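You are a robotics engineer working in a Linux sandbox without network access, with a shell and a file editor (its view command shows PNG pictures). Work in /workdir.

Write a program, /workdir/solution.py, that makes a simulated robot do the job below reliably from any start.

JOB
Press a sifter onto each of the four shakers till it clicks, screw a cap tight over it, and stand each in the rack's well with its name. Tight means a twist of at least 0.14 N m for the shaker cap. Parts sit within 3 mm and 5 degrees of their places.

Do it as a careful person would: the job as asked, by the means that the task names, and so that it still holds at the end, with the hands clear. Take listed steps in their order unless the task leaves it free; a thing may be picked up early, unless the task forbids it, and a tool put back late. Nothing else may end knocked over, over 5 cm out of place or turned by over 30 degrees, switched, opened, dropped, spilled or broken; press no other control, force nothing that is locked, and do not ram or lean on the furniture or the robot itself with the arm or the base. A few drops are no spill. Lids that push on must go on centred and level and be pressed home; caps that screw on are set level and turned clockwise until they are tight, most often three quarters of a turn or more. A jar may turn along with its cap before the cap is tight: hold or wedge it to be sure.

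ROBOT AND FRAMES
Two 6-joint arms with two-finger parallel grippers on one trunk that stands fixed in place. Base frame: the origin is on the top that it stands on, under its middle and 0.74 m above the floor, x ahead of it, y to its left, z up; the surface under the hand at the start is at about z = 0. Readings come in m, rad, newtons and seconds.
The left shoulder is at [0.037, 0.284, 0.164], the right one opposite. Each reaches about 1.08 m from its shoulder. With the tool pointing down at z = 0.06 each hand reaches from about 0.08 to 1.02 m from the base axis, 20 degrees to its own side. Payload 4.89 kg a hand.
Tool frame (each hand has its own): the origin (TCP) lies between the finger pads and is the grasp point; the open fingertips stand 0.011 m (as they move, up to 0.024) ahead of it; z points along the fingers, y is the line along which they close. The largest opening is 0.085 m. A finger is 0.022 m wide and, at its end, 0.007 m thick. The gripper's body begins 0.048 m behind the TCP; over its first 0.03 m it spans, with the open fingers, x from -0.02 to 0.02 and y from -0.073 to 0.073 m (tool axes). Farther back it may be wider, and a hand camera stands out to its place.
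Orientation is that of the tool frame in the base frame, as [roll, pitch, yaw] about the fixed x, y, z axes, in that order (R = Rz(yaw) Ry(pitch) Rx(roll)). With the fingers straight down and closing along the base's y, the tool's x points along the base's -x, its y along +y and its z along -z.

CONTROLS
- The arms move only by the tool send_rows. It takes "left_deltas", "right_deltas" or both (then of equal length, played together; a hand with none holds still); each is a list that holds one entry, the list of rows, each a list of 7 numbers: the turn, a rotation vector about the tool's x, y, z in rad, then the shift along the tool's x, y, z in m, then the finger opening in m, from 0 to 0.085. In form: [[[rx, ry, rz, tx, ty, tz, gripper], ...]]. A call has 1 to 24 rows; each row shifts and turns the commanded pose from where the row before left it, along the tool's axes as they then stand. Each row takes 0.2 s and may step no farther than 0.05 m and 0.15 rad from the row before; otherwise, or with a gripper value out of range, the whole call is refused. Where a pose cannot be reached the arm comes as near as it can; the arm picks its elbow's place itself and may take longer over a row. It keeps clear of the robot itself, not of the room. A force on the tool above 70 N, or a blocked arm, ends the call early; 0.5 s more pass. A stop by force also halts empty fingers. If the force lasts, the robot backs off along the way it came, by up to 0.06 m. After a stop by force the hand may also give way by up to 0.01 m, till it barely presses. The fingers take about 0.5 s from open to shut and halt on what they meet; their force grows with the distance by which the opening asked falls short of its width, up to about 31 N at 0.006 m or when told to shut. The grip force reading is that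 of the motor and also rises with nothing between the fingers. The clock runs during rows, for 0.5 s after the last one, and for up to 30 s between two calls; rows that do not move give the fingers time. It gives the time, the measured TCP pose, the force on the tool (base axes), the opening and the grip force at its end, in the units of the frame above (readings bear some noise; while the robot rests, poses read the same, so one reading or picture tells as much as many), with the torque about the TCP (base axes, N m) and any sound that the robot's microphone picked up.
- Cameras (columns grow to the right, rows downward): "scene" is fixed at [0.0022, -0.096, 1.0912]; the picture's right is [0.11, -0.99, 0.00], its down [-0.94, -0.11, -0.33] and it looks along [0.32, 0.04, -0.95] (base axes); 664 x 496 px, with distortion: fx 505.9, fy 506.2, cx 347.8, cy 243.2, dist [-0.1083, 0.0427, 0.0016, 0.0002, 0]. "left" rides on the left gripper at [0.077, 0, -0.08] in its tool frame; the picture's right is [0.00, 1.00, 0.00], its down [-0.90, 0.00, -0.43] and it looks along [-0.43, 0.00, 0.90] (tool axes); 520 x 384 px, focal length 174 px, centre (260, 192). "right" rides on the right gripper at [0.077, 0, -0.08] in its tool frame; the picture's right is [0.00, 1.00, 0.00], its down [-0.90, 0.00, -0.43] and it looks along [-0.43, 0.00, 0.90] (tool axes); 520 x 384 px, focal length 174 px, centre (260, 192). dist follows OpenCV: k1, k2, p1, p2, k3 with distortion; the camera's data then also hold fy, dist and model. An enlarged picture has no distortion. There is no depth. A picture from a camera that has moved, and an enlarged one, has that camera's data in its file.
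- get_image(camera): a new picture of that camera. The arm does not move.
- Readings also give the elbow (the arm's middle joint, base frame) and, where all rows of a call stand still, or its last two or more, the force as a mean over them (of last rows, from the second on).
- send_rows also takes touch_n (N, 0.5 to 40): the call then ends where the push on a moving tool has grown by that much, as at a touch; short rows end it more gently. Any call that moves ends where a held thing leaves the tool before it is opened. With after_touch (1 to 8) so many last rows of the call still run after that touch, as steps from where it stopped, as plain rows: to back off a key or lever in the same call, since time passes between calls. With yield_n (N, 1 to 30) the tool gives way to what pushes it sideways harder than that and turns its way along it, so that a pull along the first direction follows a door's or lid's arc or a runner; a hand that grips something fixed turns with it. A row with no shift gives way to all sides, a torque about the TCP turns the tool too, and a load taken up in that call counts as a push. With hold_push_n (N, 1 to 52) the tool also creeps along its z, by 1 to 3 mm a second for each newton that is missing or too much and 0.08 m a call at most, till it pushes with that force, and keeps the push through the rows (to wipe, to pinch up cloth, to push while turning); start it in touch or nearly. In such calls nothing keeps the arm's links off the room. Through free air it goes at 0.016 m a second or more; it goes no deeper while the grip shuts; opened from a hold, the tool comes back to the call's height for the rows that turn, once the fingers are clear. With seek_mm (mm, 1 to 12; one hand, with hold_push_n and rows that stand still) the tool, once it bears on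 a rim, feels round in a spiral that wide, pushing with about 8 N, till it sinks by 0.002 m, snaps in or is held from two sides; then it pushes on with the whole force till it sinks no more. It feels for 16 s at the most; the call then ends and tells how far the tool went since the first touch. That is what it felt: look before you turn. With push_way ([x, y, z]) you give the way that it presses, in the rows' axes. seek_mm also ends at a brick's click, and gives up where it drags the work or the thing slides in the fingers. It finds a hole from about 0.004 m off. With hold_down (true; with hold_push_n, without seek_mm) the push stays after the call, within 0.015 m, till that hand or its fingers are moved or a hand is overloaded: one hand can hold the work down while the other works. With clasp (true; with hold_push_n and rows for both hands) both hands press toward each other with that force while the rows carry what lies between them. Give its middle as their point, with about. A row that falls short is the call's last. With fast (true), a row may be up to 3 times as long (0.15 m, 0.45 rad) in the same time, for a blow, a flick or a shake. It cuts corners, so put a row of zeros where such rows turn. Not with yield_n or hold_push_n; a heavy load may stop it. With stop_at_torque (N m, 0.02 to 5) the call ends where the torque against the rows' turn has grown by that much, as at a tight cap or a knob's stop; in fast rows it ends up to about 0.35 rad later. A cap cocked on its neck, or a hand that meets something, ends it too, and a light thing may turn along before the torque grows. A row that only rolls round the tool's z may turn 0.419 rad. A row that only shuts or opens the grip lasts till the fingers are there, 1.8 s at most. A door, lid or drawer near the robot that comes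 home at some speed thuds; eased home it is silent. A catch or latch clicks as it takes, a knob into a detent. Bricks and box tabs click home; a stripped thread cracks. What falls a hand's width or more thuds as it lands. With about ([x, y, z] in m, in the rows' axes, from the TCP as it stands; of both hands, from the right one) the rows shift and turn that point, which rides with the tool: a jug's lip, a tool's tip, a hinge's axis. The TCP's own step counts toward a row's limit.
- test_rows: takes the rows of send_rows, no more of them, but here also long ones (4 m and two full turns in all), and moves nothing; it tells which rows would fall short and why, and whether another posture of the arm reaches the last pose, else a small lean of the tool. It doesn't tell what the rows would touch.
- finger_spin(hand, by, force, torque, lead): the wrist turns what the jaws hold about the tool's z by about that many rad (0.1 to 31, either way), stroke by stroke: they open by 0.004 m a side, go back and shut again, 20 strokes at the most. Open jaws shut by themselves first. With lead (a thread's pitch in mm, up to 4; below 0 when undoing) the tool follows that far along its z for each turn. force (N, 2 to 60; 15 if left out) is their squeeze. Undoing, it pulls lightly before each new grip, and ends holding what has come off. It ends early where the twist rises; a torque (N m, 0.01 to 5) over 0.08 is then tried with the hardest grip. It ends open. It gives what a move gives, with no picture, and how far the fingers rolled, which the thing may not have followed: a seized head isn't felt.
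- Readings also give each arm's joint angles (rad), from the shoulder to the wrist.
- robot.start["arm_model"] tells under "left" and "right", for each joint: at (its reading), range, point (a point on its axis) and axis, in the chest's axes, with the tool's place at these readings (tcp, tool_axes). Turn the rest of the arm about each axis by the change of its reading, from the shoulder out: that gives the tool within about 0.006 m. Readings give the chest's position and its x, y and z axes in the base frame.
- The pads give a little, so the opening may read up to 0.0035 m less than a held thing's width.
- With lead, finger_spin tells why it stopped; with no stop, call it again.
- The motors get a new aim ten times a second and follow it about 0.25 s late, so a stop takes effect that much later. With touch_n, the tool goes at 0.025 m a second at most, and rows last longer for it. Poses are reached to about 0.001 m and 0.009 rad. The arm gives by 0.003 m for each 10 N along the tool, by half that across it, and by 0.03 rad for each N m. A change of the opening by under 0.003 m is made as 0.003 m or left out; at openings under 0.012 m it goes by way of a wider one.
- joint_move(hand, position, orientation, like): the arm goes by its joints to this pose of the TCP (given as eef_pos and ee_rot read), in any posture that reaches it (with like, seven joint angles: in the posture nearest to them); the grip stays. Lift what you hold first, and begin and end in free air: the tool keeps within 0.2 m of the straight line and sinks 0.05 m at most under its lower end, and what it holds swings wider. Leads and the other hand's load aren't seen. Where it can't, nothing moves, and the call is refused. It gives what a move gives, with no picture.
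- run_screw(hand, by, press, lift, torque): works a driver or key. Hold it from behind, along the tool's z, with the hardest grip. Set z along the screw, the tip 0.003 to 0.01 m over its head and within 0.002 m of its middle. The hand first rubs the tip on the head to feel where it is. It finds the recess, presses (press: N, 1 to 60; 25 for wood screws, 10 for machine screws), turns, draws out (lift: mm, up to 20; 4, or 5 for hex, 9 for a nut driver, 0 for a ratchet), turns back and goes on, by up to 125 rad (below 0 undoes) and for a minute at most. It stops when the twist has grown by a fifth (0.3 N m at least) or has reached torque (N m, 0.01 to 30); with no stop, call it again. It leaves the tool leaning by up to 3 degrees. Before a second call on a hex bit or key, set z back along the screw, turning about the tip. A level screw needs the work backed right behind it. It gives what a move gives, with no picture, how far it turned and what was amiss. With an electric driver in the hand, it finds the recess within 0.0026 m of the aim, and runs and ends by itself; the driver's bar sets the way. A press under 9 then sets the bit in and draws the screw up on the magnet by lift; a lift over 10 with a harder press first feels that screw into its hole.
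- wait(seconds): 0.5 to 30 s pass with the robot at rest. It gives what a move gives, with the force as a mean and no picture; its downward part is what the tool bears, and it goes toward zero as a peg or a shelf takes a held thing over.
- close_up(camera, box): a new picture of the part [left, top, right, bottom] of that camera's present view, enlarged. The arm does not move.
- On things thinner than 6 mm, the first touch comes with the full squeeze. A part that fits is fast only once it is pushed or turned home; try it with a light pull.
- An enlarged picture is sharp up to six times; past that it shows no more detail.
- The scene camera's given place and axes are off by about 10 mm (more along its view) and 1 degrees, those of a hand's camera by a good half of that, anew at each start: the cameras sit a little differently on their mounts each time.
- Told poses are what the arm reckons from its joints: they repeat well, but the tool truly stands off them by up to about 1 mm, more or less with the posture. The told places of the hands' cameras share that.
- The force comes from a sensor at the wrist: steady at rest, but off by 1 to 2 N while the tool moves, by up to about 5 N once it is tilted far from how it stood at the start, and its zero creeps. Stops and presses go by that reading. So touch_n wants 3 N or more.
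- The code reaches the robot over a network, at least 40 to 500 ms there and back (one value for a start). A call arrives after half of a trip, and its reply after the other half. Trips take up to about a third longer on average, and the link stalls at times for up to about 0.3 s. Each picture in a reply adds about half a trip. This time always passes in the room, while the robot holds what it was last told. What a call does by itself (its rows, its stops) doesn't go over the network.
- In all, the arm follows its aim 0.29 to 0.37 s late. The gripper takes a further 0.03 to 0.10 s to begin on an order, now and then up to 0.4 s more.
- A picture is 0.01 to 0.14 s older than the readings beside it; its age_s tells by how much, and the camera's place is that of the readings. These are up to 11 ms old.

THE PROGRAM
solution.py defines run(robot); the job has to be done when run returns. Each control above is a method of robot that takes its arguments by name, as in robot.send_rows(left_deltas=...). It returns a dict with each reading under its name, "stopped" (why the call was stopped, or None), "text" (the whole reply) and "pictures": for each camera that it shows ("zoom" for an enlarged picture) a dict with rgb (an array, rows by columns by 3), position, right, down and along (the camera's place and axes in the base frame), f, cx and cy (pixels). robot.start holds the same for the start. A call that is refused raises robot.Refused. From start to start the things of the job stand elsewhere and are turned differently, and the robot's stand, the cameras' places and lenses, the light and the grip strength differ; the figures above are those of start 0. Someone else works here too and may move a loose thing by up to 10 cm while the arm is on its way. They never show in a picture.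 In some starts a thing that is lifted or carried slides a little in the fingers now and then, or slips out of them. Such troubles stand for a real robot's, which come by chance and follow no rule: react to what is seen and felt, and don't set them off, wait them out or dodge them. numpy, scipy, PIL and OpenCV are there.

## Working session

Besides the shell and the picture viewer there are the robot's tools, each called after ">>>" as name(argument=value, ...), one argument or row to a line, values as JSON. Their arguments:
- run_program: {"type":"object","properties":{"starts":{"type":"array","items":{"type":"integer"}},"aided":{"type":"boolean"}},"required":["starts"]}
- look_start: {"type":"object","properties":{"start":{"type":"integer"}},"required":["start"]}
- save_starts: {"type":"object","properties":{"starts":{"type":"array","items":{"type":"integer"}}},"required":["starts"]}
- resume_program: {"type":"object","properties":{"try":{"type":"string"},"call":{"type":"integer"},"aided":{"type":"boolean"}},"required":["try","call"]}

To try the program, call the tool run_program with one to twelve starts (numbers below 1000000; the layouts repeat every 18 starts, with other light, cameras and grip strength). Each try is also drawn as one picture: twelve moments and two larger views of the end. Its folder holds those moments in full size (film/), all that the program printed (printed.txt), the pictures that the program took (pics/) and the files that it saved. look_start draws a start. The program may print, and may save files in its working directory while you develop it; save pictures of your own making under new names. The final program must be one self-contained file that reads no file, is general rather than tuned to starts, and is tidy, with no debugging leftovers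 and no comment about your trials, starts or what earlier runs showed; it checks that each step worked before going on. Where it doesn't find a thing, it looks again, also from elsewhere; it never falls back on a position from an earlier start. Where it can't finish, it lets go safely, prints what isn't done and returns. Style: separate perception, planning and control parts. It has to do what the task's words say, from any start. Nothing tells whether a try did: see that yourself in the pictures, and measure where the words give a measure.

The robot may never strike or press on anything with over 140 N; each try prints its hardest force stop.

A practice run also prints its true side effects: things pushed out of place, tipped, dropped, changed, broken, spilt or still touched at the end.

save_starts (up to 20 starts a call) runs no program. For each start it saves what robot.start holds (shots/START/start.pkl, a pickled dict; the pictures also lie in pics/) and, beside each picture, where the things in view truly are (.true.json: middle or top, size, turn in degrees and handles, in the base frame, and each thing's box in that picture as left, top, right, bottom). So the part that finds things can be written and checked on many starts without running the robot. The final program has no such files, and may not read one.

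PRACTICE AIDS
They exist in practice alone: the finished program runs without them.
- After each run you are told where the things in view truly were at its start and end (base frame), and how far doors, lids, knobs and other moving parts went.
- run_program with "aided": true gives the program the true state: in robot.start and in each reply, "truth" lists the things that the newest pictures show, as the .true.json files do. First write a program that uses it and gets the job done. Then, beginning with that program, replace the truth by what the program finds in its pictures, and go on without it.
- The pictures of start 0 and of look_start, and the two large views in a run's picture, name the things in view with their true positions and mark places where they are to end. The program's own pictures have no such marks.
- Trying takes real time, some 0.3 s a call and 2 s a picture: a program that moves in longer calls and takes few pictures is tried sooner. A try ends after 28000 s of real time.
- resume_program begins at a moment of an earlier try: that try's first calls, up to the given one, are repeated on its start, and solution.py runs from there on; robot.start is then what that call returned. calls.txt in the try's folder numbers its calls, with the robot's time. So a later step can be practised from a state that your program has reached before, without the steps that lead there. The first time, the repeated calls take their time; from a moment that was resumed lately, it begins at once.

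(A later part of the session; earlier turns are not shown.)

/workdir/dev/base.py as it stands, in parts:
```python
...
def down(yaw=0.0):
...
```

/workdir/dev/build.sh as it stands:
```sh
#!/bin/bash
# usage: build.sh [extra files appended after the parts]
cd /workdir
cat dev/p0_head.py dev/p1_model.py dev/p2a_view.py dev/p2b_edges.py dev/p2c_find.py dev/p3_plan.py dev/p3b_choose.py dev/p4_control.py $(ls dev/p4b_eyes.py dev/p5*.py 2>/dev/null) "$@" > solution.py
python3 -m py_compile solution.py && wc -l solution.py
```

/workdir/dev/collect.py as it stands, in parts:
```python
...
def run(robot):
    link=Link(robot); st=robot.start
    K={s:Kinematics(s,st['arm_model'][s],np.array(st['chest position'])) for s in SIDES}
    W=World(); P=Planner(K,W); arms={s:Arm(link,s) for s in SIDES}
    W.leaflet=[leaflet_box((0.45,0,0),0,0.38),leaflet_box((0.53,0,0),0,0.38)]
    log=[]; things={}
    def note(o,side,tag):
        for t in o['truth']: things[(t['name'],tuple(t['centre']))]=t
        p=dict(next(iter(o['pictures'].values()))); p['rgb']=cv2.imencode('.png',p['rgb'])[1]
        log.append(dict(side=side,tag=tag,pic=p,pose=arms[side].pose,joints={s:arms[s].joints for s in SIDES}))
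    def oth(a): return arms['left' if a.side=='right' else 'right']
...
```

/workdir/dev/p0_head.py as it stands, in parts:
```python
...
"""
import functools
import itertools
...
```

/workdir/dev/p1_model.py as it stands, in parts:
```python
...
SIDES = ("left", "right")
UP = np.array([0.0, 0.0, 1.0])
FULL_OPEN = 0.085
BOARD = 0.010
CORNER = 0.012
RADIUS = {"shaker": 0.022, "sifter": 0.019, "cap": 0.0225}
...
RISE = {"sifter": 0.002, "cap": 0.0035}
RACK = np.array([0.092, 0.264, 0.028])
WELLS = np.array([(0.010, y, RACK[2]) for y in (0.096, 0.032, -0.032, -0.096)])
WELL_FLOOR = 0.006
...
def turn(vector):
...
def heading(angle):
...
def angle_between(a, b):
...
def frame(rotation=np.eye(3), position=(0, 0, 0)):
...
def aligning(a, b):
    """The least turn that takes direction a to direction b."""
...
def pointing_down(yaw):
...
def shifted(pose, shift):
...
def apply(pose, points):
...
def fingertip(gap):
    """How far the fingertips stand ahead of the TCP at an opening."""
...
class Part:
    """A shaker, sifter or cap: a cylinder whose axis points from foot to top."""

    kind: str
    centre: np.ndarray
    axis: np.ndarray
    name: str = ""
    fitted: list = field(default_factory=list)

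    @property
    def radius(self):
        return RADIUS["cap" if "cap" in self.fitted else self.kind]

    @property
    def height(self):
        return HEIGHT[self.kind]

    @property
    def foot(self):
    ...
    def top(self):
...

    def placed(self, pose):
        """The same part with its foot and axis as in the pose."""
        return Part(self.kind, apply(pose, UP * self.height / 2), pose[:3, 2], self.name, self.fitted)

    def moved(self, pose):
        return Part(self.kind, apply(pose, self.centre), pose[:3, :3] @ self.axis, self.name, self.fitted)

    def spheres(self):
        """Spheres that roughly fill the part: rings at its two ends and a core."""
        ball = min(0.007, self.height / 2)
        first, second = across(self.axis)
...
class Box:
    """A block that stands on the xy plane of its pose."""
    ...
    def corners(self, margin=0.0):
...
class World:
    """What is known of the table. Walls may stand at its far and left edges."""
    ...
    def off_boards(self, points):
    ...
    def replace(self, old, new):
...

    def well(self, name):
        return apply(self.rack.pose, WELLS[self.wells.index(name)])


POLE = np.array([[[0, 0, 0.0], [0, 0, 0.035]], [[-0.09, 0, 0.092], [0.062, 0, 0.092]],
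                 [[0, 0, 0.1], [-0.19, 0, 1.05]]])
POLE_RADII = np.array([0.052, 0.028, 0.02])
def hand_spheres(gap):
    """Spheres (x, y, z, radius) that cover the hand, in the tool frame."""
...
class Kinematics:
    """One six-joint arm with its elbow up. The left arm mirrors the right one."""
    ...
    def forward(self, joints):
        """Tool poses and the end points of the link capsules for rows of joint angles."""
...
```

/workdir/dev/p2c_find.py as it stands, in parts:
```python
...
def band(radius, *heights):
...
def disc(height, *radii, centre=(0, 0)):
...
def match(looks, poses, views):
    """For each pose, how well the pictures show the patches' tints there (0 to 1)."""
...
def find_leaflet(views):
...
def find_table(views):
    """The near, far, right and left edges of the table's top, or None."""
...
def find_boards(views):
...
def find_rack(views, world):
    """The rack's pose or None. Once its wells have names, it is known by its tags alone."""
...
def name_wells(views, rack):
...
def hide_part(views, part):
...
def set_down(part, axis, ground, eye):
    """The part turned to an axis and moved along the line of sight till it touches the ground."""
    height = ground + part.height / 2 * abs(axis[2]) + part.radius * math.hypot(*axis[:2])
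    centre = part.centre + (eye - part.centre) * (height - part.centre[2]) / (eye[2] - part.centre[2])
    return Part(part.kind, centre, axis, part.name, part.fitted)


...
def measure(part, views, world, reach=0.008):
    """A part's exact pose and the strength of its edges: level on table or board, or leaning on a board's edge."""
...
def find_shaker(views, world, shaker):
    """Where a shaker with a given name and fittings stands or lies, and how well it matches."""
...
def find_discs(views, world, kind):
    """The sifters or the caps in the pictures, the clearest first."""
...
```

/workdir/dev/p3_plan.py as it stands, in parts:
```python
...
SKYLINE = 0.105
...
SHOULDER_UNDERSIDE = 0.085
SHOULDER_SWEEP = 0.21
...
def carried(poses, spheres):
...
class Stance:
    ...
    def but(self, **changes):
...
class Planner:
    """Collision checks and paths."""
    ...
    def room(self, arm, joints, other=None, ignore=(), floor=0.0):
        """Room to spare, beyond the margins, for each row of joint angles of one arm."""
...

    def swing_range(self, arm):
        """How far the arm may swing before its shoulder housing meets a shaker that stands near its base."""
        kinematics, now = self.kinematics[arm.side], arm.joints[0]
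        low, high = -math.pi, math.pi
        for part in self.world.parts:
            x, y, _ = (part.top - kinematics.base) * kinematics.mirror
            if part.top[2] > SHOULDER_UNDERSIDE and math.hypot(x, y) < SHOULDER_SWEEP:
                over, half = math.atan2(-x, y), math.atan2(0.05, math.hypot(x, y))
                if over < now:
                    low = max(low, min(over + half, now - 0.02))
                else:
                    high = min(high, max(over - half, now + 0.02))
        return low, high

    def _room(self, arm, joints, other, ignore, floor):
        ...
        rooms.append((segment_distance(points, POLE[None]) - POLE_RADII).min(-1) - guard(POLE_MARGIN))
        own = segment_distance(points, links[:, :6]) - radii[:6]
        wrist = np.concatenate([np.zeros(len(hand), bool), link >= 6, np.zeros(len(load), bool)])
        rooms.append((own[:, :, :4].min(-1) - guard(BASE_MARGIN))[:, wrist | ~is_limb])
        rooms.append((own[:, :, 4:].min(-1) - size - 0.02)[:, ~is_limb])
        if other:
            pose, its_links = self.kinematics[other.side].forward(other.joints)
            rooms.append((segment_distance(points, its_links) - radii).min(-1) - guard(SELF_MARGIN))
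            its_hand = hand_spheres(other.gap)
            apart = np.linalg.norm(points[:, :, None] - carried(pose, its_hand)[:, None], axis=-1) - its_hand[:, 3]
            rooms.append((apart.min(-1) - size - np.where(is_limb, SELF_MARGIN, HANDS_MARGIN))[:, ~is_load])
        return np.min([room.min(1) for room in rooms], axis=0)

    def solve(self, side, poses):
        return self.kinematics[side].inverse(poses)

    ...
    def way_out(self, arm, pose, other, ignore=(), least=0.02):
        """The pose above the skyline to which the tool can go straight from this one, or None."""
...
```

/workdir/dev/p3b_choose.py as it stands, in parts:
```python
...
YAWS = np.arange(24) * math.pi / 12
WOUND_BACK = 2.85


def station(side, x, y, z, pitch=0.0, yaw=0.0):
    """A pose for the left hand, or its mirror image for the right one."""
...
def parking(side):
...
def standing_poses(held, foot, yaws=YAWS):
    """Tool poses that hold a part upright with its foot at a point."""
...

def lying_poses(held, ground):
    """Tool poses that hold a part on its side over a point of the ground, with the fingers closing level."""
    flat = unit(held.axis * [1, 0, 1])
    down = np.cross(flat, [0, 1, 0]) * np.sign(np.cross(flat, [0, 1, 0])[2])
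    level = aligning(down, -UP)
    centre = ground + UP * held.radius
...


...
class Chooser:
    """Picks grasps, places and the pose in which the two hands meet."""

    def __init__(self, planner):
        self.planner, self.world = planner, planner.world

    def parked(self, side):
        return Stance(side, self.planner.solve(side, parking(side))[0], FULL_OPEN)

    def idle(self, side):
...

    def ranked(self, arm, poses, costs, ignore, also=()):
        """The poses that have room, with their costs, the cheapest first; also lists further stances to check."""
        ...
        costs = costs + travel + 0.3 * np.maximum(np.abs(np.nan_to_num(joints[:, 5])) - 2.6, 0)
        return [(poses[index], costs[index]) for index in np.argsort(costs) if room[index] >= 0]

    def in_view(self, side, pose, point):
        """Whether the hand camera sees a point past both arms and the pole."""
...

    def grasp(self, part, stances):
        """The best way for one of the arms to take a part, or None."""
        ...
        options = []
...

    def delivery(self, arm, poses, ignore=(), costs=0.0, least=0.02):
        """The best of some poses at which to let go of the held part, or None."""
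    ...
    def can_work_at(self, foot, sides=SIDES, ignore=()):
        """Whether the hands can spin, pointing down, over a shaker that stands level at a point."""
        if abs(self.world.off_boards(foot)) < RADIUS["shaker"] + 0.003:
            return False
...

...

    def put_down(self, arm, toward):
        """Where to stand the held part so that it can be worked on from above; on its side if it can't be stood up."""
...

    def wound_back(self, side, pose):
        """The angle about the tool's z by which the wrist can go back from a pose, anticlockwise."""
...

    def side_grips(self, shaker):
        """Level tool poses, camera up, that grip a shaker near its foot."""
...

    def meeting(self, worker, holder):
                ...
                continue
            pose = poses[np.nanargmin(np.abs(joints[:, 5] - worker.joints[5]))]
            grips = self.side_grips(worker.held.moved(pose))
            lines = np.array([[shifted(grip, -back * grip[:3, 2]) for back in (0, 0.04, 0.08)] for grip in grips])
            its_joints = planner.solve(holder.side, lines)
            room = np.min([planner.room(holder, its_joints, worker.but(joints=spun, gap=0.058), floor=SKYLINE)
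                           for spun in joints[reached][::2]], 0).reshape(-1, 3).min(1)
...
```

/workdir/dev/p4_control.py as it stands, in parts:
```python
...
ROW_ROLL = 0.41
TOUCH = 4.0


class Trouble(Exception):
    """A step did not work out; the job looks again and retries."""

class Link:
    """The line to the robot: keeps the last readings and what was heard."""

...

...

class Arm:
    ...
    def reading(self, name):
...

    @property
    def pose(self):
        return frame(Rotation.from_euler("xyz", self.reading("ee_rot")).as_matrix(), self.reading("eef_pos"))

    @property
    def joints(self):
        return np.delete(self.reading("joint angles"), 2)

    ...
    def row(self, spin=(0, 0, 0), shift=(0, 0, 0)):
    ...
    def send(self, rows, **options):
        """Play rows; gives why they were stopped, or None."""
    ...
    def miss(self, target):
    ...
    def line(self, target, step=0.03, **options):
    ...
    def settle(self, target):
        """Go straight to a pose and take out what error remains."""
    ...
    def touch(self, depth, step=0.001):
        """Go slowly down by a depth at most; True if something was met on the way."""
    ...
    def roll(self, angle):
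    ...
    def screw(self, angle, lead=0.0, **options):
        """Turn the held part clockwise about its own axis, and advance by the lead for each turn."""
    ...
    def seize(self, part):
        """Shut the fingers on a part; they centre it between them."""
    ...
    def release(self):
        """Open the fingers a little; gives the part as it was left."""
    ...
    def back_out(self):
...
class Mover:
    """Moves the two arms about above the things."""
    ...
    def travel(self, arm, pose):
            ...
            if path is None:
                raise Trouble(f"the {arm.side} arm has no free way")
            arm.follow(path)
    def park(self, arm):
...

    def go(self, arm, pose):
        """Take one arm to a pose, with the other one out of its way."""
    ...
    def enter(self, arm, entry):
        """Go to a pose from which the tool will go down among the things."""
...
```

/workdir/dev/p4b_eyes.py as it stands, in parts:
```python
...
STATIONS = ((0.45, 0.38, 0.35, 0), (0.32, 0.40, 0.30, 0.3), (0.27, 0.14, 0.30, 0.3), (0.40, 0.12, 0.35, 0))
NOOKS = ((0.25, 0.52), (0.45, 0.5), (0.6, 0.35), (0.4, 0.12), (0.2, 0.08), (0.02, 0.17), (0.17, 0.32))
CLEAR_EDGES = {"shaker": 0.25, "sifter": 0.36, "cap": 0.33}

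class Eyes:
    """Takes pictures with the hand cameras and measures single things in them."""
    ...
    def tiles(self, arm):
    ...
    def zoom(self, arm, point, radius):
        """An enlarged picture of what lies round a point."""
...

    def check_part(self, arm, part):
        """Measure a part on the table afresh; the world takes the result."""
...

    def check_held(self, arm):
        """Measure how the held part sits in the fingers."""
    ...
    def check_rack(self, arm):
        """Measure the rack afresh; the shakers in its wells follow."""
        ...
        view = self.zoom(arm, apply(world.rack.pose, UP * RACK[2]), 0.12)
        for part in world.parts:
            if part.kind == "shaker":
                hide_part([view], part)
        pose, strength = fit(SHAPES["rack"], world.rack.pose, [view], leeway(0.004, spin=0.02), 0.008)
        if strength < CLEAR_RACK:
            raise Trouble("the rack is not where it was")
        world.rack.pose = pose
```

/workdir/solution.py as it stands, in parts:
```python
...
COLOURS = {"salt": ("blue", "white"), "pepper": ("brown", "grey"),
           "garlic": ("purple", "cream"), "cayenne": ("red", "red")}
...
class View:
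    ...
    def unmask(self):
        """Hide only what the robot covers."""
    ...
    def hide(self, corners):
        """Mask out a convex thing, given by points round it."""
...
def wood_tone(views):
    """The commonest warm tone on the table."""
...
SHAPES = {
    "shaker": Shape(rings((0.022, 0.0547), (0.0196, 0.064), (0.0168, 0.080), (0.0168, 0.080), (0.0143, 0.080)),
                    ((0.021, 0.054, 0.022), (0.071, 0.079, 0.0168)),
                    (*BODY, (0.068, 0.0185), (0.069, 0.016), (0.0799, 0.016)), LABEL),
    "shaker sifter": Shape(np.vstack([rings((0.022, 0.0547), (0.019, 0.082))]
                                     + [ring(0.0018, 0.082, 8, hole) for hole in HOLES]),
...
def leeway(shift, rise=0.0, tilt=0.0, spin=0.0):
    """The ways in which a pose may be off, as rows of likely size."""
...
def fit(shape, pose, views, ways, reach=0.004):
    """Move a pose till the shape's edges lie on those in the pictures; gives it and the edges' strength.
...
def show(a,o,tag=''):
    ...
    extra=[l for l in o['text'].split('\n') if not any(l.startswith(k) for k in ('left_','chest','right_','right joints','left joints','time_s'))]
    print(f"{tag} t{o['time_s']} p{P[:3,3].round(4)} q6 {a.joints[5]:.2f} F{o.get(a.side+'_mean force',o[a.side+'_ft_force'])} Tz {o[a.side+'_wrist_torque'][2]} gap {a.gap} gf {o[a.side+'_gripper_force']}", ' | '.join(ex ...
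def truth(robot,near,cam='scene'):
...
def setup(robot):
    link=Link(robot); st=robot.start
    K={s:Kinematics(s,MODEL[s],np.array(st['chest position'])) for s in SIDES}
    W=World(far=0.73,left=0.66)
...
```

```bash
cd /workdir && python3 - <<'EOF'
s=open('dev/p1_model.py').read()
s=s.replace("    fitted: list = field(default_factory=list)\n\n    @property\n    def radius","    fitted: tuple = ()\n\n    @property\n    def radius")
s=s.replace('''    def placed(self, pose):
        """The same part with its foot and axis as in the pose."""
        return Part(self.kind, apply(pose, UP * self.height / 2), pose[:3, 2], self.name, self.fitted)

    def moved(self, pose):
        return Part(self.kind, apply(pose, self.centre), pose[:3, :3] @ self.axis, self.name, self.fitted)
''','''    def placed(self, pose):
        """The same part with its foot and axis as in the pose."""
        return replace(self, centre=apply(pose, UP * self.height / 2), axis=pose[:3, 2])

    def standing(self, foot):
        return self.placed(frame(position=foot))

    def moved(self, pose):
        return replace(self, centre=apply(pose, self.centre), axis=pose[:3, :3] @ self.axis)
''')
s=s.replace('''    def well(self, name):
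        return apply(self.rack.pose, WELLS[self.wells.index(name)])
''','''    def of_kind(self, kind):
        return [part for part in self.parts if part.kind == kind]

    def well(self, name):
        """The middle of the floor of the well with a name."""
        return apply(self.rack.pose, WELLS[self.wells.index(name)] * [1, 1, 0] + UP * WELL_FLOOR)

    def in_well(self, shaker):
        return "cap" in shaker.fitted and np.linalg.norm(shaker.foot - self.well(shaker.name)) < 0.008
''')
s=s.replace("FULL_OPEN = 0.085\n","FULL_OPEN = 0.085\nRELEASE = 0.014\n")
open('dev/p1_model.py','w').write(s)

s=open('dev/p3_plan.py').read()
s=s.replace('''            its_hand = hand_spheres(other.gap)
''','''            its_hand = np.vstack([hand_spheres(other.gap)] + ([other.held.spheres()] if other.held else []))
''')
s=s.replace('''    def solve(self, side, poses):''','''    def body(self, arm):
        """Spheres that cover an arm and the pole, with some to spare."""
        poses, links = self.kinematics[arm.side].forward(arm.joints)
        hand = hand_spheres(arm.gap)
        spheres = [np.column_stack([carried(poses, hand)[0], hand[:, 3] + 0.002])]
        for (start, end), radius in zip(np.vstack([links[0], POLE]), np.append(Kinematics.LINK_RADII, POLE_RADII)):
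            count = 2 + int(np.linalg.norm(end - start) / 0.03)
            spheres.append(np.column_stack([np.linspace(start, end, count), np.full(count, radius + 0.01)]))
        return np.vstack(spheres)

    def solve(self, side, poses):''')
open('dev/p3_plan.py','w').write(s)

s=open('dev/p2c_find.py').read()
s=s.replace("    return Part(part.kind, centre, axis, part.name, part.fitted)\n","    return replace(part, centre=centre, axis=axis)\n")
s+='''

def find_racked(views, world, shaker):
    """The shaker as it stands in its well, or None if the pictures don't show it there."""
    part = shaker.standing(world.well(shaker.name))
    scores = {name: match([(band(0.022, 0.029, 0.047), label, 1)], part.pose[None], views)[0]
              for name, (label, _) in COLOURS.items()}
    lid = match([(disc(part.height + sum(RISE.values()), 0.007, 0.014, 0.019), "dark", 1)], part.pose[None], views)[0]
    return part if lid > 0.4 and max(scores, key=scores.get) == shaker.name else None


def find_parts(views, world, shakers):
    """All the shakers, caps and sifters that the pictures show."""
    racked = [part for part in (find_racked(views, world, shaker) for shaker in shakers if "cap" in shaker.fitted) if part]
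    for view in views:
        view.hide(world.rack.corners(0.002))
    for part in racked:
        hide_part(views, part)
    loose = []
    guesses = [(find_shaker(views, world, shaker), shaker) for shaker in shakers
               if all(part.name != shaker.name for part in racked)]
    for (part, score), shaker in sorted(guesses, key=lambda guess: -guess[0][1]):
        if part and any(np.linalg.norm(part.centre - other.centre) < 0.04 for other in loose):
            part, score = find_shaker(views, world, shaker)
        if score > 0.2:
            loose.append(part)
            hide_part(views, part)
    loose += [part for kind in ("cap", "sifter") for part, _ in find_discs(views, world, kind)]
    for view in views:
        view.unmask()
    measured = [measure(part, views, world, 0.012) for part in loose]
    return racked + [part for part, strength in measured if part.kind == "shaker" or strength > 0.2]
'''
open('dev/p2c_find.py','w').write(s)

s=open('dev/p3b_choose.py').read()
s=s.replace("WOUND_BACK = 2.85\n","WIND = 2.85\nWORK_SPOT = np.array([0.22, 0.0, 0.0])\n")
s=s.replace('''def lying_poses(''','''def posing(pose, held, goal):
    """The tool pose nearest to a given one that brings the held part to where the goal is."""
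    rotation = aligning(pose[:3, :3] @ held.axis, goal.axis) @ pose[:3, :3]
    return frame(rotation, goal.centre - rotation @ held.centre)


def lying_poses(''')
s=s.replace('''    """Picks grasps, places and the pose in which the two hands meet."""

    def __init__(self, planner):
        self.planner, self.world = planner, planner.world
''','''    """Picks grasps, places, viewpoints and the pose in which the two hands meet.

    failed: tool poses at which a step went wrong; they cost more from then on.
    """

    def __init__(self, planner):
        self.planner, self.world, self.failed = planner, planner.world, []
''')
s=s.replace('''        return [(poses[index], costs[index])''','''        for pose in self.failed:
            near = np.linalg.norm(poses[:, :3, 3] - pose[:3, 3], axis=1) < 0.03
            alike = np.einsum("nij,ij->n", poses[:, :3, :3], pose[:3, :3]) > 2.7
            costs = costs + near * (1.0 + alike)
        return [(poses[index], costs[index])''')
s=s.replace('''    def grasp(self, part, stances):''','''    def viewpoint(self, arm, point, distance, yaws=YAWS, leans=(0, 0.4, 0.8)):
        """A pose above the skyline from which the camera looks at a point, or None."""
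        turns = [(turn(heading(toward) * lean) @ pointing_down(yaw), lean) for lean in leans
                 for toward in (YAWS[::3] if lean else [0]) for yaw in yaws]
        poses = np.array([frame(axes, point - axes @ [0.045, 0, distance]) for axes, _ in turns])
        for pose, _ in self.ranked(arm, poses, np.array([lean for _, lean in turns]), ()):
            free = self.planner.room(arm, self.planner.solve(arm.side, pose), floor=SKYLINE)[0] > 0
            if free and self.in_view(arm.side, pose, point):
                return pose
        return None

    def hover(self, arm, foot, winding):
        """A pose that holds a part upright over a point, with what lies below in view, or None."""
        poses = standing_poses(arm.held, foot)
        wound = np.nan_to_num(self.planner.solve(arm.side, poses)[:, 5]) * self.planner.kinematics[arm.side].mirror[1]
        return next((pose for pose, _ in self.ranked(arm, poses, winding * wound, ())
                     if self.in_view(arm.side, pose, foot * [1, 1, 0.3])), None)

    def grasp(self, part, stances):''')
s=s.replace('''if abs(self.world.off_boards(foot)) < RADIUS["shaker"] + 0.003:''','''if abs(self.world.off_boards(foot)) < RADIUS["shaker"] + 0.013:''')
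a=s.index("    def wound_back"); b=s.index("    def side_grips")
s=s[:a]+s[b:]
s=s.replace('''            pose = poses[np.nanargmin(np.abs(joints[:, 5] - worker.joints[5]))]
''','''            wound = joints[:, 5] * planner.kinematics[worker.side].mirror[1]
            pose = poses[np.nanargmin(np.abs(wound + WIND - 0.3))]
''')
s=s.replace("worker.but(joints=spun, gap=0.058)","worker.but(joints=spun, gap=0.06, held=None)")
s=s.replace("def put_down(self, arm, toward):","def put_down(self, arm, toward=WORK_SPOT):")
open('dev/p3b_choose.py','w').write(s)

s=open('dev/p4_control.py').read()
s=s.replace('''    @property
    def load(self):''','''    @property
    def wound(self):
        """How far the wrist is turned clockwise from its middle."""
        return self.joints[5] * (1 if self.side == "right" else -1)

    @property
    def load(self):''')
open('dev/p4_control.py','w').write(s)

s=open('dev/p4b_eyes.py').read()
s=s.replace('"cap": 0.33}','"cap": 0.33, "rack": 0.2}').replace("CLEAR_RACK",'CLEAR_EDGES["rack"]')
s=s.replace('''        for part in world.parts:
            if part.kind == "shaker":
                hide_part([view], part)
''','''        racked = [part for part in world.of_kind("shaker") if world.in_well(part)]
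        for part in world.of_kind("shaker"):
            hide_part([view], part)
''').replace('''        world.rack.pose = pose
''','''        world.rack.pose = pose
        for part in racked:
            world.replace(part, part.standing(world.well(part.name)))


class Survey:
    """Looks over the whole table and fills in the world."""

    def __init__(self, eyes, mover, chooser):
        self.eyes, self.mover, self.chooser, self.world = eyes, mover, chooser, eyes.world
        self.calibrated = False

    def run(self, shakers):
        views = self.tour([functools.partial(self.from_station, values) for values in STATIONS])
        for camera in self.eyes.cameras.values():
            if camera.wood is None:
                camera.wood = wood_tone([view for view in views if view.camera is camera])
        if not self.read(views, shakers):
            views += self.tour([functools.partial(self.into_nook, nook) for nook in NOOKS])
            self.read(views, shakers)

    def tour(self, looks):
        views = []
        for arm in self.mover.arms.values():
            for look in looks:
                views += look(arm)
            self.mover.park(arm)
        return views

    def reach(self, arm, pose):
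        """Go to a pose if there is one and a way leads to it."""
        try:
            if pose is not None:
                self.mover.go(arm, pose)
        except NoWay:
            return False
        return pose is not None

    def from_station(self, values, arm):
        return self.eyes.tiles(arm) if self.reach(arm, station(arm.side, *values)) else []

    def into_nook(self, nook, arm):
        point = station(arm.side, *nook, 0)[:3, 3]
        return [self.eyes.zoom(arm, point, 0.16)] if self.reach(arm, self.chooser.viewpoint(arm.stance, point, 0.24)) else []

    def over_rack(self, yaw, arm):
        point = apply(self.world.rack.pose, UP * RACK[2])
        pose = self.chooser.viewpoint(arm.stance, point, 0.125, yaw + np.array([0, -0.3, 0.3]), [0])
        return [self.eyes.zoom(arm, point, 0.11)] if self.reach(arm, pose) else []

    def read(self, views, shakers):
        """Fill in the world from pictures; True if they show all that the job needs."""
        world = self.world
        if not self.read_fixtures(views):
            return False
        if not self.calibrated:
            self.calibrate(views)
            self.read_fixtures(views)
        world.near, world.far, world.right, world.left = find_table(views) or (world.near, world.far, world.right, world.left)
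        world.boards = find_boards(views)
        world.parts = find_parts(views, world, shakers)
        return len(world.of_kind("shaker")) == len(shakers) and all(
            len(world.of_kind(kind)) >= sum(kind not in shaker.fitted for shaker in shakers) for kind in RISE)

    def read_fixtures(self, views):
        world = self.world
        for view in views:
            view.unmask()
        leaflet = find_leaflet(views)
        if leaflet:
            world.leaflet = [leaflet]
            for view in views:
                view.hide(leaflet.corners(0.005))
        pose = find_rack(views, world)
        if pose is not None:
            world.rack = Box(fit(SHAPES["rack"], pose, views, leeway(0.005, spin=0.03), 0.01)[0], RACK)
            world.wells = world.wells or name_wells(views, world.rack.pose)
        return pose is not None

    def calibrate(self, views):
        """Find how each camera sits on its mount, from near and far views of the rack."""
        near = self.tour([functools.partial(self.over_rack, yaw) for yaw in (-2.4, -1.2, 0, 1.2, 2.4)])
        for side, camera in self.eyes.cameras.items():
            _, misfit = calibrate(camera, [view for view in near + views if view.camera is camera], self.world.rack.pose)
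            if misfit > 0.001:
                camera.error = np.zeros(6)
                raise Trouble(f"the {side} camera's pictures of the rack do not agree")
        self.calibrated = True
''')
open('dev/p4b_eyes.py','w').write(s)
s=open('dev/p4_control.py').read()
s=s.replace('''class Link:''','''class NoWay(Trouble):
    """The planner knows no free way; nothing has moved."""


class Link:''').replace('raise Trouble(f"the {arm.side} arm has no free way")','raise NoWay(f"the {arm.side} arm has no free way")')
open('dev/p4_control.py','w').write(s)
EOF
cat > dev/p5_job.py <<'EOF'


# ============================================================================
# Job
# ============================================================================

ROUNDS = 14
LEVEL = 0.07
HOVER = 0.155
# Height of a sifter's or cap's lower edge above the shaker's foot when it has found the neck.
SEAT = {"sifter": 0.0742, "cap": 0.0679}
PITCH = 0.0032
CAP_GRIP = 0.003
TIGHT = 0.14
TIGHT_AIM = 0.20


class Handling:
    """Picks parts up and puts them down."""

    def __init__(self, mover, eyes, chooser):
        self.mover, self.eyes, self.chooser, self.world = mover, eyes, chooser, eyes.world

    def best_grasp(self, parts):
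        stances = [arm.stance for arm in self.mover.arms.values()]
        plans = [(self.chooser.grasp(part, stances), part) for part in parts]
        return min((pair for pair in plans if pair[0]), key=lambda pair: pair[0].cost, default=(None, None))

    def pick(self, parts):
        """Take the handiest of some parts and lift it clear; gives the arm that holds it."""
        plan, part = self.best_grasp(parts)
        if not plan:
            self.make_room(parts)
            plan, part = self.best_grasp(parts)
        if not plan:
            raise Trouble(f"no hand can get at the {parts[0].label}")
        arm = self.mover.arms[plan.side]
        with self.chooser.trying(plan.pose):
            for _ in range(3):
                self.mover.go(arm, plan.entry)
                known, part = part, self.eyes.check_part(arm, part)
                plan = self.chooser.grasp(part, [arm.stance])
                if not plan:
                    raise Trouble(f"the {arm.side} hand can't get at the {part.label}")
                if np.linalg.norm(part.centre - known.centre) < 0.005 and arm.miss(plan.entry)[0] < 0.03:
                    break
            self.mover.enter(arm, plan.entry)
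            arm.grip(plan.gap)
            arm.line(plan.pose, 0.01, touch_n=GUARD)
            arm.settle(plan.pose)
            arm.seize(part)
        self.world.replace(part, None)
        self.lift(arm)
        return arm

    def lift(self, arm):
        clear = self.chooser.planner.way_out(arm.stance, arm.pose, self.mover.other(arm).stance, [self.world.rack])
        arm.retreat = arm.retreat + UP * arm.held.height if clear is None else clear[:3, 3]
        arm.back_out()

    def make_room(self, parts):
        """Move away the nearest thing that may be in the way of one of the parts."""
        def apart(other):
            return min(np.linalg.norm(other.centre - part.centre) for part in parts if part is not other)

        loose = [other for other in self.world.parts if other not in parts and not self.world.in_well(other)]
        for other in sorted(loose, key=apart):
            if apart(other) < 0.2 and self.best_grasp([other])[0]:
                self.put_down(self.pick([other]))
                return

    def put_down(self, arm):
        """Set the held part on a free spot; gives it as it then stands or lies."""
        plan = self.chooser.put_down(arm.stance)
        if not plan:
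            raise Trouble(f"there is no place for the {arm.held.label}")
        goal = arm.held.moved(plan.pose)
        with self.chooser.trying(plan.pose):
            self.mover.enter(arm, plan.entry)
            self.eyes.check_held(arm)
            pose = posing(plan.pose, arm.held, goal)
            arm.line(frame(pose[:3, :3], arm.pose[:3, 3]))
            arm.line(shifted(pose, UP * 0.008), 0.01, touch_n=GUARD)
            if not arm.touch(0.016):
                raise Trouble(f"the {arm.held.label} did not meet the table")
        self.world.replace(None, goal)
        arm.release()
        arm.back_out()
        return goal

    def fetch(self, parts):
        """Take one of the parts so that it hangs upright, straight under the hand."""
        for _ in range(5):
            arm = self.pick(parts)
            self.eyes.check_held(arm)
            if angle_between(arm.held.axis, -UP) < LEVEL:
                return arm
            parts = [self.put_down(arm)]
        raise Trouble(f"the {parts[0].label} can't be taken level")


class Job:
    """The steps of the job, each with its check."""

    def __init__(self, robot):
        self.link, self.world = Link(robot), World()
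        chest = np.array(robot.start["chest position"])
        planner = Planner({side: Kinematics(side, robot.start["arm_model"][side], chest) for side in SIDES}, self.world)
        self.mover, self.chooser = Mover(self.link, planner), Chooser(planner)
        self.eyes = Eyes(self.link, self.mover)
        self.survey = Survey(self.eyes, self.mover, self.chooser)
        self.handling = Handling(self.mover, self.eyes, self.chooser)
        self.shakers = {name: Part("shaker", np.zeros(3), UP, name) for name in COLOURS}
        self.tight = set()

    def run(self):
        for arm in self.mover.arms.values():
            arm.retreat = np.maximum(arm.pose[:3, 3], [-np.inf, -np.inf, parking(arm.side)[2, 3]])
        for _ in range(ROUNDS):
            try:
                if self.round():
                    print("Done: all four shakers have their sifters, are capped tight and stand in their wells.")
                    return
            except Trouble as trouble:
                print(f"Looking again: {trouble}.")
        self.give_up()

    def round(self):
        """Look over the table and do what is left; True if nothing was."""
        self.clear_hands()
        self.survey.run(list(self.shakers.values()))
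        if not self.world.rack:
            raise Trouble("the rack is not in sight")
        for arm in self.mover.arms.values():
            if arm.held:
                self.handling.put_down(arm)
        if not self.unfinished():
            return True
        while waiting := [part for part in self.world.of_kind("shaker") if part.name in self.unfinished()]:
            self.assemble(min(waiting, key=self.urgency))
        return False

    def unfinished(self):
        racked = {part.name for part in self.world.of_kind("shaker") if self.world.in_well(part)}
        return [name for name in self.shakers if name not in racked & self.tight]

    def urgency(self, shaker):
        """First what is begun, then what stands in a shoulder's way, then what is easy to take."""
        plan, _ = self.handling.best_grasp([shaker])
        return (not shaker.fitted, not plan, not self.chooser.planner.hinders(shaker), plan.cost if plan else 0)

    def clear_hands(self):
        """After a broken-off step: let go of what only steadies, and get both hands above the things."""
        arms = sorted(self.mover.arms.values(), key=lambda arm: arm.pose[2, 2], reverse=True)
        if all(arm.held for arm in arms):
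            arms[0].release()
        for arm in arms:
            if not arm.held:
                arm.grip(max(arm.opening, 0.06))
            arm.back_out()
        for arm in arms:
            self.mover.park(arm)

    def give_up(self):
        try:
            self.clear_hands()
            for arm in self.mover.arms.values():
                if arm.held:
                    self.handling.put_down(arm)
                self.mover.park(arm)
        except Trouble as trouble:
            print(f"Could not tidy up: {trouble}.")
        for name in self.unfinished():
            steps = [f"its {kind} is not on" for kind in RISE if kind not in self.shakers[name].fitted]
            steps += ["its cap is not tight"] * (name not in self.tight)
            print(f"Not done: the {name} shaker: {', '.join(steps) or 'it was not seen in its well'}.")

    def assemble(self, shaker):
        name = shaker.name
        if "cap" in shaker.fitted:
            arm = self.handling.fetch([shaker])
        else:
            self.stand_for_work(shaker)
            if "sifter" not in shaker.fitted:
                self.press_sifter(name)
            arm = self.start_cap(name)
        if name not in self.tight:
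            self.tighten(arm)
        self.stand_in_well(arm)

    def stand_for_work(self, shaker):
        for _ in range(4):
            if shaker.axis[2] > math.cos(LEVEL) and self.chooser.can_work_at(shaker.foot, ignore=[shaker]):
                return
            shaker = self.handling.put_down(self.handling.pick([shaker]))
        raise Trouble(f"the {shaker.label} can't be stood up for work")

    def fit_with(self, name, kind):
        """Note that a shaker has got a sifter or a cap; gives the shaker."""
        bare = self.world.shaker(name)
        self.shakers[name] = replace(bare, fitted=(*bare.fitted, kind))
        self.world.replace(bare, self.shakers[name])
        return self.shakers[name]

    def set_on(self, kind, name):
        """Fetch a sifter or cap and lower it level onto a shaker's neck; gives the arm that holds it there."""
        if not self.world.of_kind(kind):
            raise Trouble(f"no {kind} is in sight")
        arm = self.handling.fetch(self.world.of_kind(kind))
        for _ in range(4):
            known = self.world.shaker(name)
            hover = self.chooser.hover(arm.stance, known.foot + UP * HOVER, 1.0 if kind == "cap" else 0.0)
            if hover is None:
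                raise Trouble(f"the {arm.side} hand can't get over the {known.label}")
            self.mover.enter(arm, hover)
            shaker = self.eyes.check_part(arm, known)
            self.eyes.check_held(arm)
            if shaker.tilt > LEVEL or angle_between(arm.held.axis, -UP) > 2 * LEVEL:
                raise Trouble(f"the {kind} can't be set level on the {shaker.label}")
            if np.linalg.norm(shaker.centre - known.centre) < 0.008:
                above = shaker.top + UP * 0.004
                arm.settle(posing(arm.pose, arm.held, arm.held.standing(above)))
                seat = shaker.foot[2] + SEAT[kind]
                if arm.touch(above[2] - seat + 0.004) and abs(arm.load.foot[2] - seat) < 0.003:
                    return arm
        raise Trouble(f"the {kind} does not find the neck of the {name} shaker")

    def press(self, arm, depth):
        """Press down in small steps; True as soon as a click is heard."""
        self.link.sounds.clear()
        step = arm.row(shift=-0.0015 * UP @ arm.pose[:3, :3])
        for _ in range(round(depth / 0.0015)):
            arm.send([step, arm.row()])
            if any("snap" in sound or "click" in sound for sound in self.link.sounds):
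                arm.send([step])
                return True
        return False

    def press_sifter(self, name):
        arm = self.set_on("sifter", name)
        clicked = self.press(arm, 0.012)
        sifter = arm.release()
        if not clicked:
            arm.line(frame(arm.pose[:3, :3], self.world.shaker(name).top + UP * (fingertip(0) + 0.012)))
            arm.grip(0.0)
            clicked = arm.touch(0.014) and self.press(arm, 0.012)
        if not clicked:
            raise Trouble(f"the {sifter.label} did not click onto the {name} shaker")
        self.fit_with(name, "sifter")
        arm.back_out()

    def regrip(self, arm):
        """Let go of the cap, wind the wrist back and take the cap again, centred."""
        part = arm.release()
        level = aligning(arm.pose[:3, 2], -UP) @ arm.pose[:3, :3]
        arm.settle(frame(level, part.top + UP * CAP_GRIP))
        arm.roll(-WIND - arm.wound)
        arm.seize(part)

    def start_cap(self, name):
        """Run a cap down its thread, pressing the shaker on the table, and lift the shaker by it."""
        arm = self.set_on("cap", name)
        bare, start = self.world.shaker(name), arm.load.foot[2]
        arm.screw(WIND - arm.wound, hold_push_n=8)
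        capped = self.fit_with(name, "cap")
        self.regrip(arm)
        arm.screw(WIND - arm.wound, hold_push_n=8)
        cap, sunk = arm.held, start - arm.load.foot[2]
        arm.held = replace(capped, centre=cap.top - cap.axis * np.linalg.norm(capped.top - capped.centre), axis=cap.axis)
        self.world.replace(capped, None)
        self.handling.lift(arm)
        if self.eyes.sees(arm, bare):
            arm.held, self.shakers[name] = cap, bare
            raise Trouble(f"the cap did not take on the {bare.label}")
        if sunk < 0.003:
            print(f"The cap of the {bare.label} went down by only {sunk * 1000:.1f} mm on the table.")
        return arm

    def steady(self, worker):
        """Hold the shaker in the air by its cap and grip its body with the other hand; gives that arm."""
        holder = self.mover.other(worker)
        meeting = self.chooser.meeting(worker.stance, holder.stance)
        if not meeting:
            raise Trouble("the two hands find no place to meet")
        pose, grip = meeting
        goal = worker.held.moved(pose)
        self.mover.go(worker, pose)
        self.eyes.check_held(worker)
        worker.settle(posing(pose, worker.held, goal))
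        holder.grip(0.07)
        self.mover.travel(holder, shifted(grip, -0.08 * grip[:3, 2]))
        holder.retreat = holder.pose[:3, 3]
        holder.line(grip, 0.01, touch_n=GUARD)
        holder.settle(grip)
        holder.seize(worker.load)
        return holder

    def tighten(self, worker):
        """Turn the cap, with the shaker held fast, till the wrist reads more than the twist asked for."""
        def twist():
            return float(worker.reading("wrist_torque")[2]) - zero

        holder, name = self.steady(worker), worker.held.name
        zero = float(worker.reading("wrist_torque")[2])
        readings = []
        for _ in range(40):
            if WIND - worker.wound < 0.1:
                self.regrip(worker)
            if twist() < 0.06:
                worker.screw(min(WIND - worker.wound, 3.0), PITCH, stop_at_torque=0.07)
            else:
                worker.screw(0.05)
            readings.append(twist())
            if readings[-1] >= TIGHT_AIM or len(readings) >= 5 and min(readings[-5:]) >= TIGHT + 0.02:
                break
        else:
            raise Trouble(f"the cap of the {name} shaker does not get tight")
        self.tight.add(name)
        print(f"The {name} shaker's cap is tight at {readings[-1]:.2f} N m.")
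        holder.release()
        self.mover.park(holder)

    def stand_in_well(self, arm):
        name, world = arm.held.name, self.world
        for _ in range(4):
            plan = self.chooser.delivery(arm.stance, standing_poses(arm.held, world.well(name)), [world.rack])
            if not plan:
                raise Trouble(f"the {arm.side} hand can't get at the {name} well")
            self.mover.enter(arm, plan.entry)
            self.eyes.check_rack(arm)
            self.eyes.check_held(arm)
            depth = RACK[2] - WELL_FLOOR + 0.004
            arm.settle(posing(arm.pose, arm.held, arm.held.standing(world.well(name) + UP * depth)))
            if arm.touch(depth + 0.005, 0.002) and abs(arm.load.foot[2] - WELL_FLOOR) < 0.004:
                world.replace(None, arm.release().standing(world.well(name)))
                arm.back_out()
                return
        raise Trouble(f"the {name} shaker does not go into its well")


def run(robot):
    Job(robot).run()
EOF
python3 - <<'EOF'
s=open('/workdir/dev/p4_control.py').read()
s=s.replace("TOUCH = 4.0\n","TOUCH = 4.0\nGUARD = 6.0\n"); open('/workdir/dev/p4_control.py','w').write(s)
s=open('/workdir/dev/p0_head.py').read()
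s=s.replace("import functools","import contextlib\nimport functools"); open('/workdir/dev/p0_head.py','w').write(s)
s=open('/workdir/dev/p3b_choose.py').read()
s=s.replace('''    def parked(self, side):''','''    @contextlib.contextmanager
    def trying(self, pose):
        self.failed.append(pose)
        yield
        self.failed.pop()

    def parked(self, side):''').replace("        for pose in self.failed:\n","        for pose in self.failed:\n")
s=s.replace('''        self.failed.append(pose)
        yield
        self.failed.pop()
''','''        try:
            yield
        except Exception:
            self.failed.append(pose)
            raise
''')
open('/workdir/dev/p3b_choose.py','w').write(s)
s=open('/workdir/dev/p3_plan.py').read()
s=s.replace('''    def swing_range(self, arm):''','''    def hinders(self, part, sides=SIDES):
        """Whether a part stands so near an arm's base, and so high, that the shoulder housing can sweep it."""
        return part.top[2] > SHOULDER_UNDERSIDE and any(
            np.linalg.norm((part.top - self.kinematics[side].base)[:2]) < SHOULDER_SWEEP for side in sides)

    def swing_range(self, arm):''').replace('''            x, y, _ = (part.top - kinematics.base) * kinematics.mirror
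            if part.top[2] > SHOULDER_UNDERSIDE and math.hypot(x, y) < SHOULDER_SWEEP:
''','''            if self.hinders(part, [arm.side]):
                x, y, _ = (part.top - kinematics.base) * kinematics.mirror
''')
open('/workdir/dev/p3_plan.py','w').write(s)
s=open('/workdir/dev/p4b_eyes.py').read()
a=s.index("    def check_part"); b=s.index("    def check_held")
s=s[:a]+'''    def sees(self, arm, part):
        """The part as a new picture shows it on the table, near where it was; None if it isn't there."""
        view = self.zoom(arm, part.centre, 0.065 if part.kind == "shaker" else 0.05)
        found, strength = max((measure(part, [view], self.world, reach) for reach in (0.008, 0.025)),
                              key=lambda result: result[1])
        return found if strength > CLEAR_EDGES[part.kind] else None

    def check_part(self, arm, part):
        """Measure a part on the table afresh; the world takes the result."""
        found = self.sees(arm, part)
        if not found:
            raise Trouble(f"the {part.label} is not where it was")
        self.world.replace(part, found)
        return found

'''+s[b:]
open('/workdir/dev/p4b_eyes.py','w').write(s)
EOF
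cat > dev/x_log.py <<'EOF'


# ---- dev logging (not part of the final program) ----
import pickle, time, traceback
DEV = {"n": 0, "truth": [], "pics": 0, "shots": []}
def _mm(v): return np.round(np.asarray(v) * 1000, 1).tolist()
def _say(*a): print(f"  [{DEV['n']} t{DEV.get('t', 0):.0f}]", *a, flush=True)
def _true(part):
    name = {"sifter": "sifter", "cap": "shaker cap"}.get(part.kind, part.label)
    c = [t for t in DEV["truth"] if t["name"] == name]
    if not c: return ""
    t = min(c, key=lambda t: np.linalg.norm(part.centre - t["centre"]))
    return f"err {_mm(part.centre - t['centre'])} tilt {math.degrees(part.tilt):.1f}/{t['tilt']}"
def _wrap(cls, name, after=None, before=None):
    old = getattr(cls, name)
    def new(self, *a, **k):
        if before: before(self, *a, **k)
        r = old(self, *a, **k)
        if after: after(self, r, *a, **k)
        return r
    setattr(cls, name, new)
def _call(self, r, control, **k):
    DEV["n"] += 1; DEV["t"] = r.get("time_s", DEV.get("t", 0))
    if r["pictures"]:
        DEV["truth"] = r.get("truth", []); DEV["pics"] += 1
    odd = [l for l in r["text"].splitlines() if l.startswith("heard") or (l.startswith("stopped") and "as much as was asked" not in l)]
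    if odd: _say("!", " | ".join(odd)[:260])
_wrap(Link, "call", _call)
def _shot(self, view, arm, box):
    DEV["shots"].append(dict(n=DEV["n"], side=arm.side, png=cv2.imencode(".png", view.rgb.astype(np.uint8))[1], told=view.told, f=view.focal, mid=view.middle,
                             body=view.body.astype(np.float32), tool=arm.pose, held=arm.held and vars(arm.held), truth=DEV["truth"]))
_wrap(Eyes, "shot", _shot)
def _logfn(name, show):
    old = globals()[name]
    def new(*a, **k):
        r = old(*a, **k); show(r, *a, **k); return r
    globals()[name] = new
def _meas(r, part, views, *a): DEV["s"] = max(DEV.get("s", 0), r[1])
_logfn("measure", _meas)
_logfn("measure_held", lambda r, part, view, tool: _say(f"held {part.label} s{r[1]:.2f} at {_mm(r[0].centre)} moved {_mm(r[0].centre - part.centre)} lean {np.degrees(r[0].axis[:2]).round(1).tolist()}", _true(r[0].moved(tool))))
_logfn("calibrate", lambda r, cam, views, rack: _say("cal", _mm(cam.error[:3]), np.degrees(cam.error[3:]).round(2).tolist(), "misfit", _mm(r[1]), len(views)))
_wrap(Eyes, "sees", lambda s, r, arm, part: _say(f"sees {part.label} s{DEV['s']:.2f}", r and f"{_mm(r.centre)} shift {np.linalg.norm(r.centre - part.centre) * 1000:.1f} {_true(r)}"), lambda s, *a: DEV.update(s=0))
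def _rack(s, r, arm):
    t = [t for t in DEV["truth"] if t["name"] == "shaker rack"]
    _say("rack", _mm(s.world.rack.pose[:2, 3]), t and f"err {_mm(s.world.rack.pose[:2, 3] - t[0]['centre'][:2])}")
_wrap(Eyes, "check_rack", _rack)
_wrap(Survey, "read", lambda s, r, views, shakers: _say("survey", r, len(views), f"boards {len(s.world.boards)} table {s.world.far:.2f} {s.world.left:.2f}", " ".join(f"{p.label[:3]}{'L' * p.lying}{'W' * bool(p.name and s.world.in_well(p))}({p.centre[0]:.3f},{p.centre[1]:.3f})" for p in s.world.parts), f"cpu {time.process_time():.0f}"))
_wrap(Arm, "touch", lambda s, r, *a: _say("touch", r, s.held and f"{s.held.label} foot {_mm(s.load.foot)}", "F", s.reading("ft_force").tolist()))
_wrap(Arm, "seize", lambda s, r, part: _say(f"seize {s.side} {part.label} gap {s.gap} gf {s.reading('gripper_force')} lean {angle_between(s.held.axis, -UP):.2f}"))
_wrap(Arm, "screw", lambda s, r, angle, *a, **k: _say(f"screw {angle:.2f} stop {bool(r)} wound {s.wound:.2f} top {_mm(s.load.top)} F {s.reading('ft_force').tolist()} Tz {s.reading('wrist_torque')[2]}"))
_wrap(Job, "press", lambda s, r, arm, d: _say("press", r, "F", arm.reading("ft_force").tolist(), "tcp", _mm(arm.pose[2, 3])))
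def _check(self, *a):
    robot, self.link.robot = self.link.robot, None
    start = self.link.last
    pickle.dump(self, open(f"state_{DEV['n']}.pkl", "wb")) if DEV.get("keep") else None
    self.link.robot = robot
for _n in ("assemble", "press_sifter", "start_cap", "tighten", "stand_in_well", "round"):
    _wrap(Job, _n, None, (lambda n: lambda s, *a: _say("==", n, *[getattr(x, "label", getattr(x, "side", x)) for x in a]))(_n))
def run(robot):
    job = Job(robot)
    try:
        job.run()
    except Exception:
        traceback.print_exc(); print(traceback.format_exc())
    finally:
        _say("end pics", DEV["pics"], "cpu", round(time.process_time()))
        pickle.dump(dict(shots=DEV["shots"], cams={s: vars(c) for s, c in job.eyes.cameras.items()}), open("shots.pkl", "wb"))
EOF
dev/build.sh dev/x_log.py && python3 -m pyflakes solution.py 2>&1 | head
```

```text
2172 solution.py
python3.13: No module named pyflakes
```

```bash
cd /workdir && python3 - <<'EOF'
s=open('dev/p4_control.py').read()
s=s.replace('''    def go(self, arm, pose):''','''    def park_both(self):
        first, second = self.arms.values()
        with contextlib.suppress(NoWay):
            self.park(first)
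        self.park(second)
        self.park(first)

    def go(self, arm, pose):''')
open('dev/p4_control.py','w').write(s)
s=open('dev/p5_job.py').read()
s=s.replace('''            arm.back_out()
        for arm in arms:
            self.mover.park(arm)
''','''            arm.back_out()
        self.mover.park_both()
''').replace("ROUNDS = 14","ROUNDS = 2")
open('dev/p5_job.py','w').write(s)
EOF
dev/build.sh dev/x_log.py
```

```text
2178 solution.py
```

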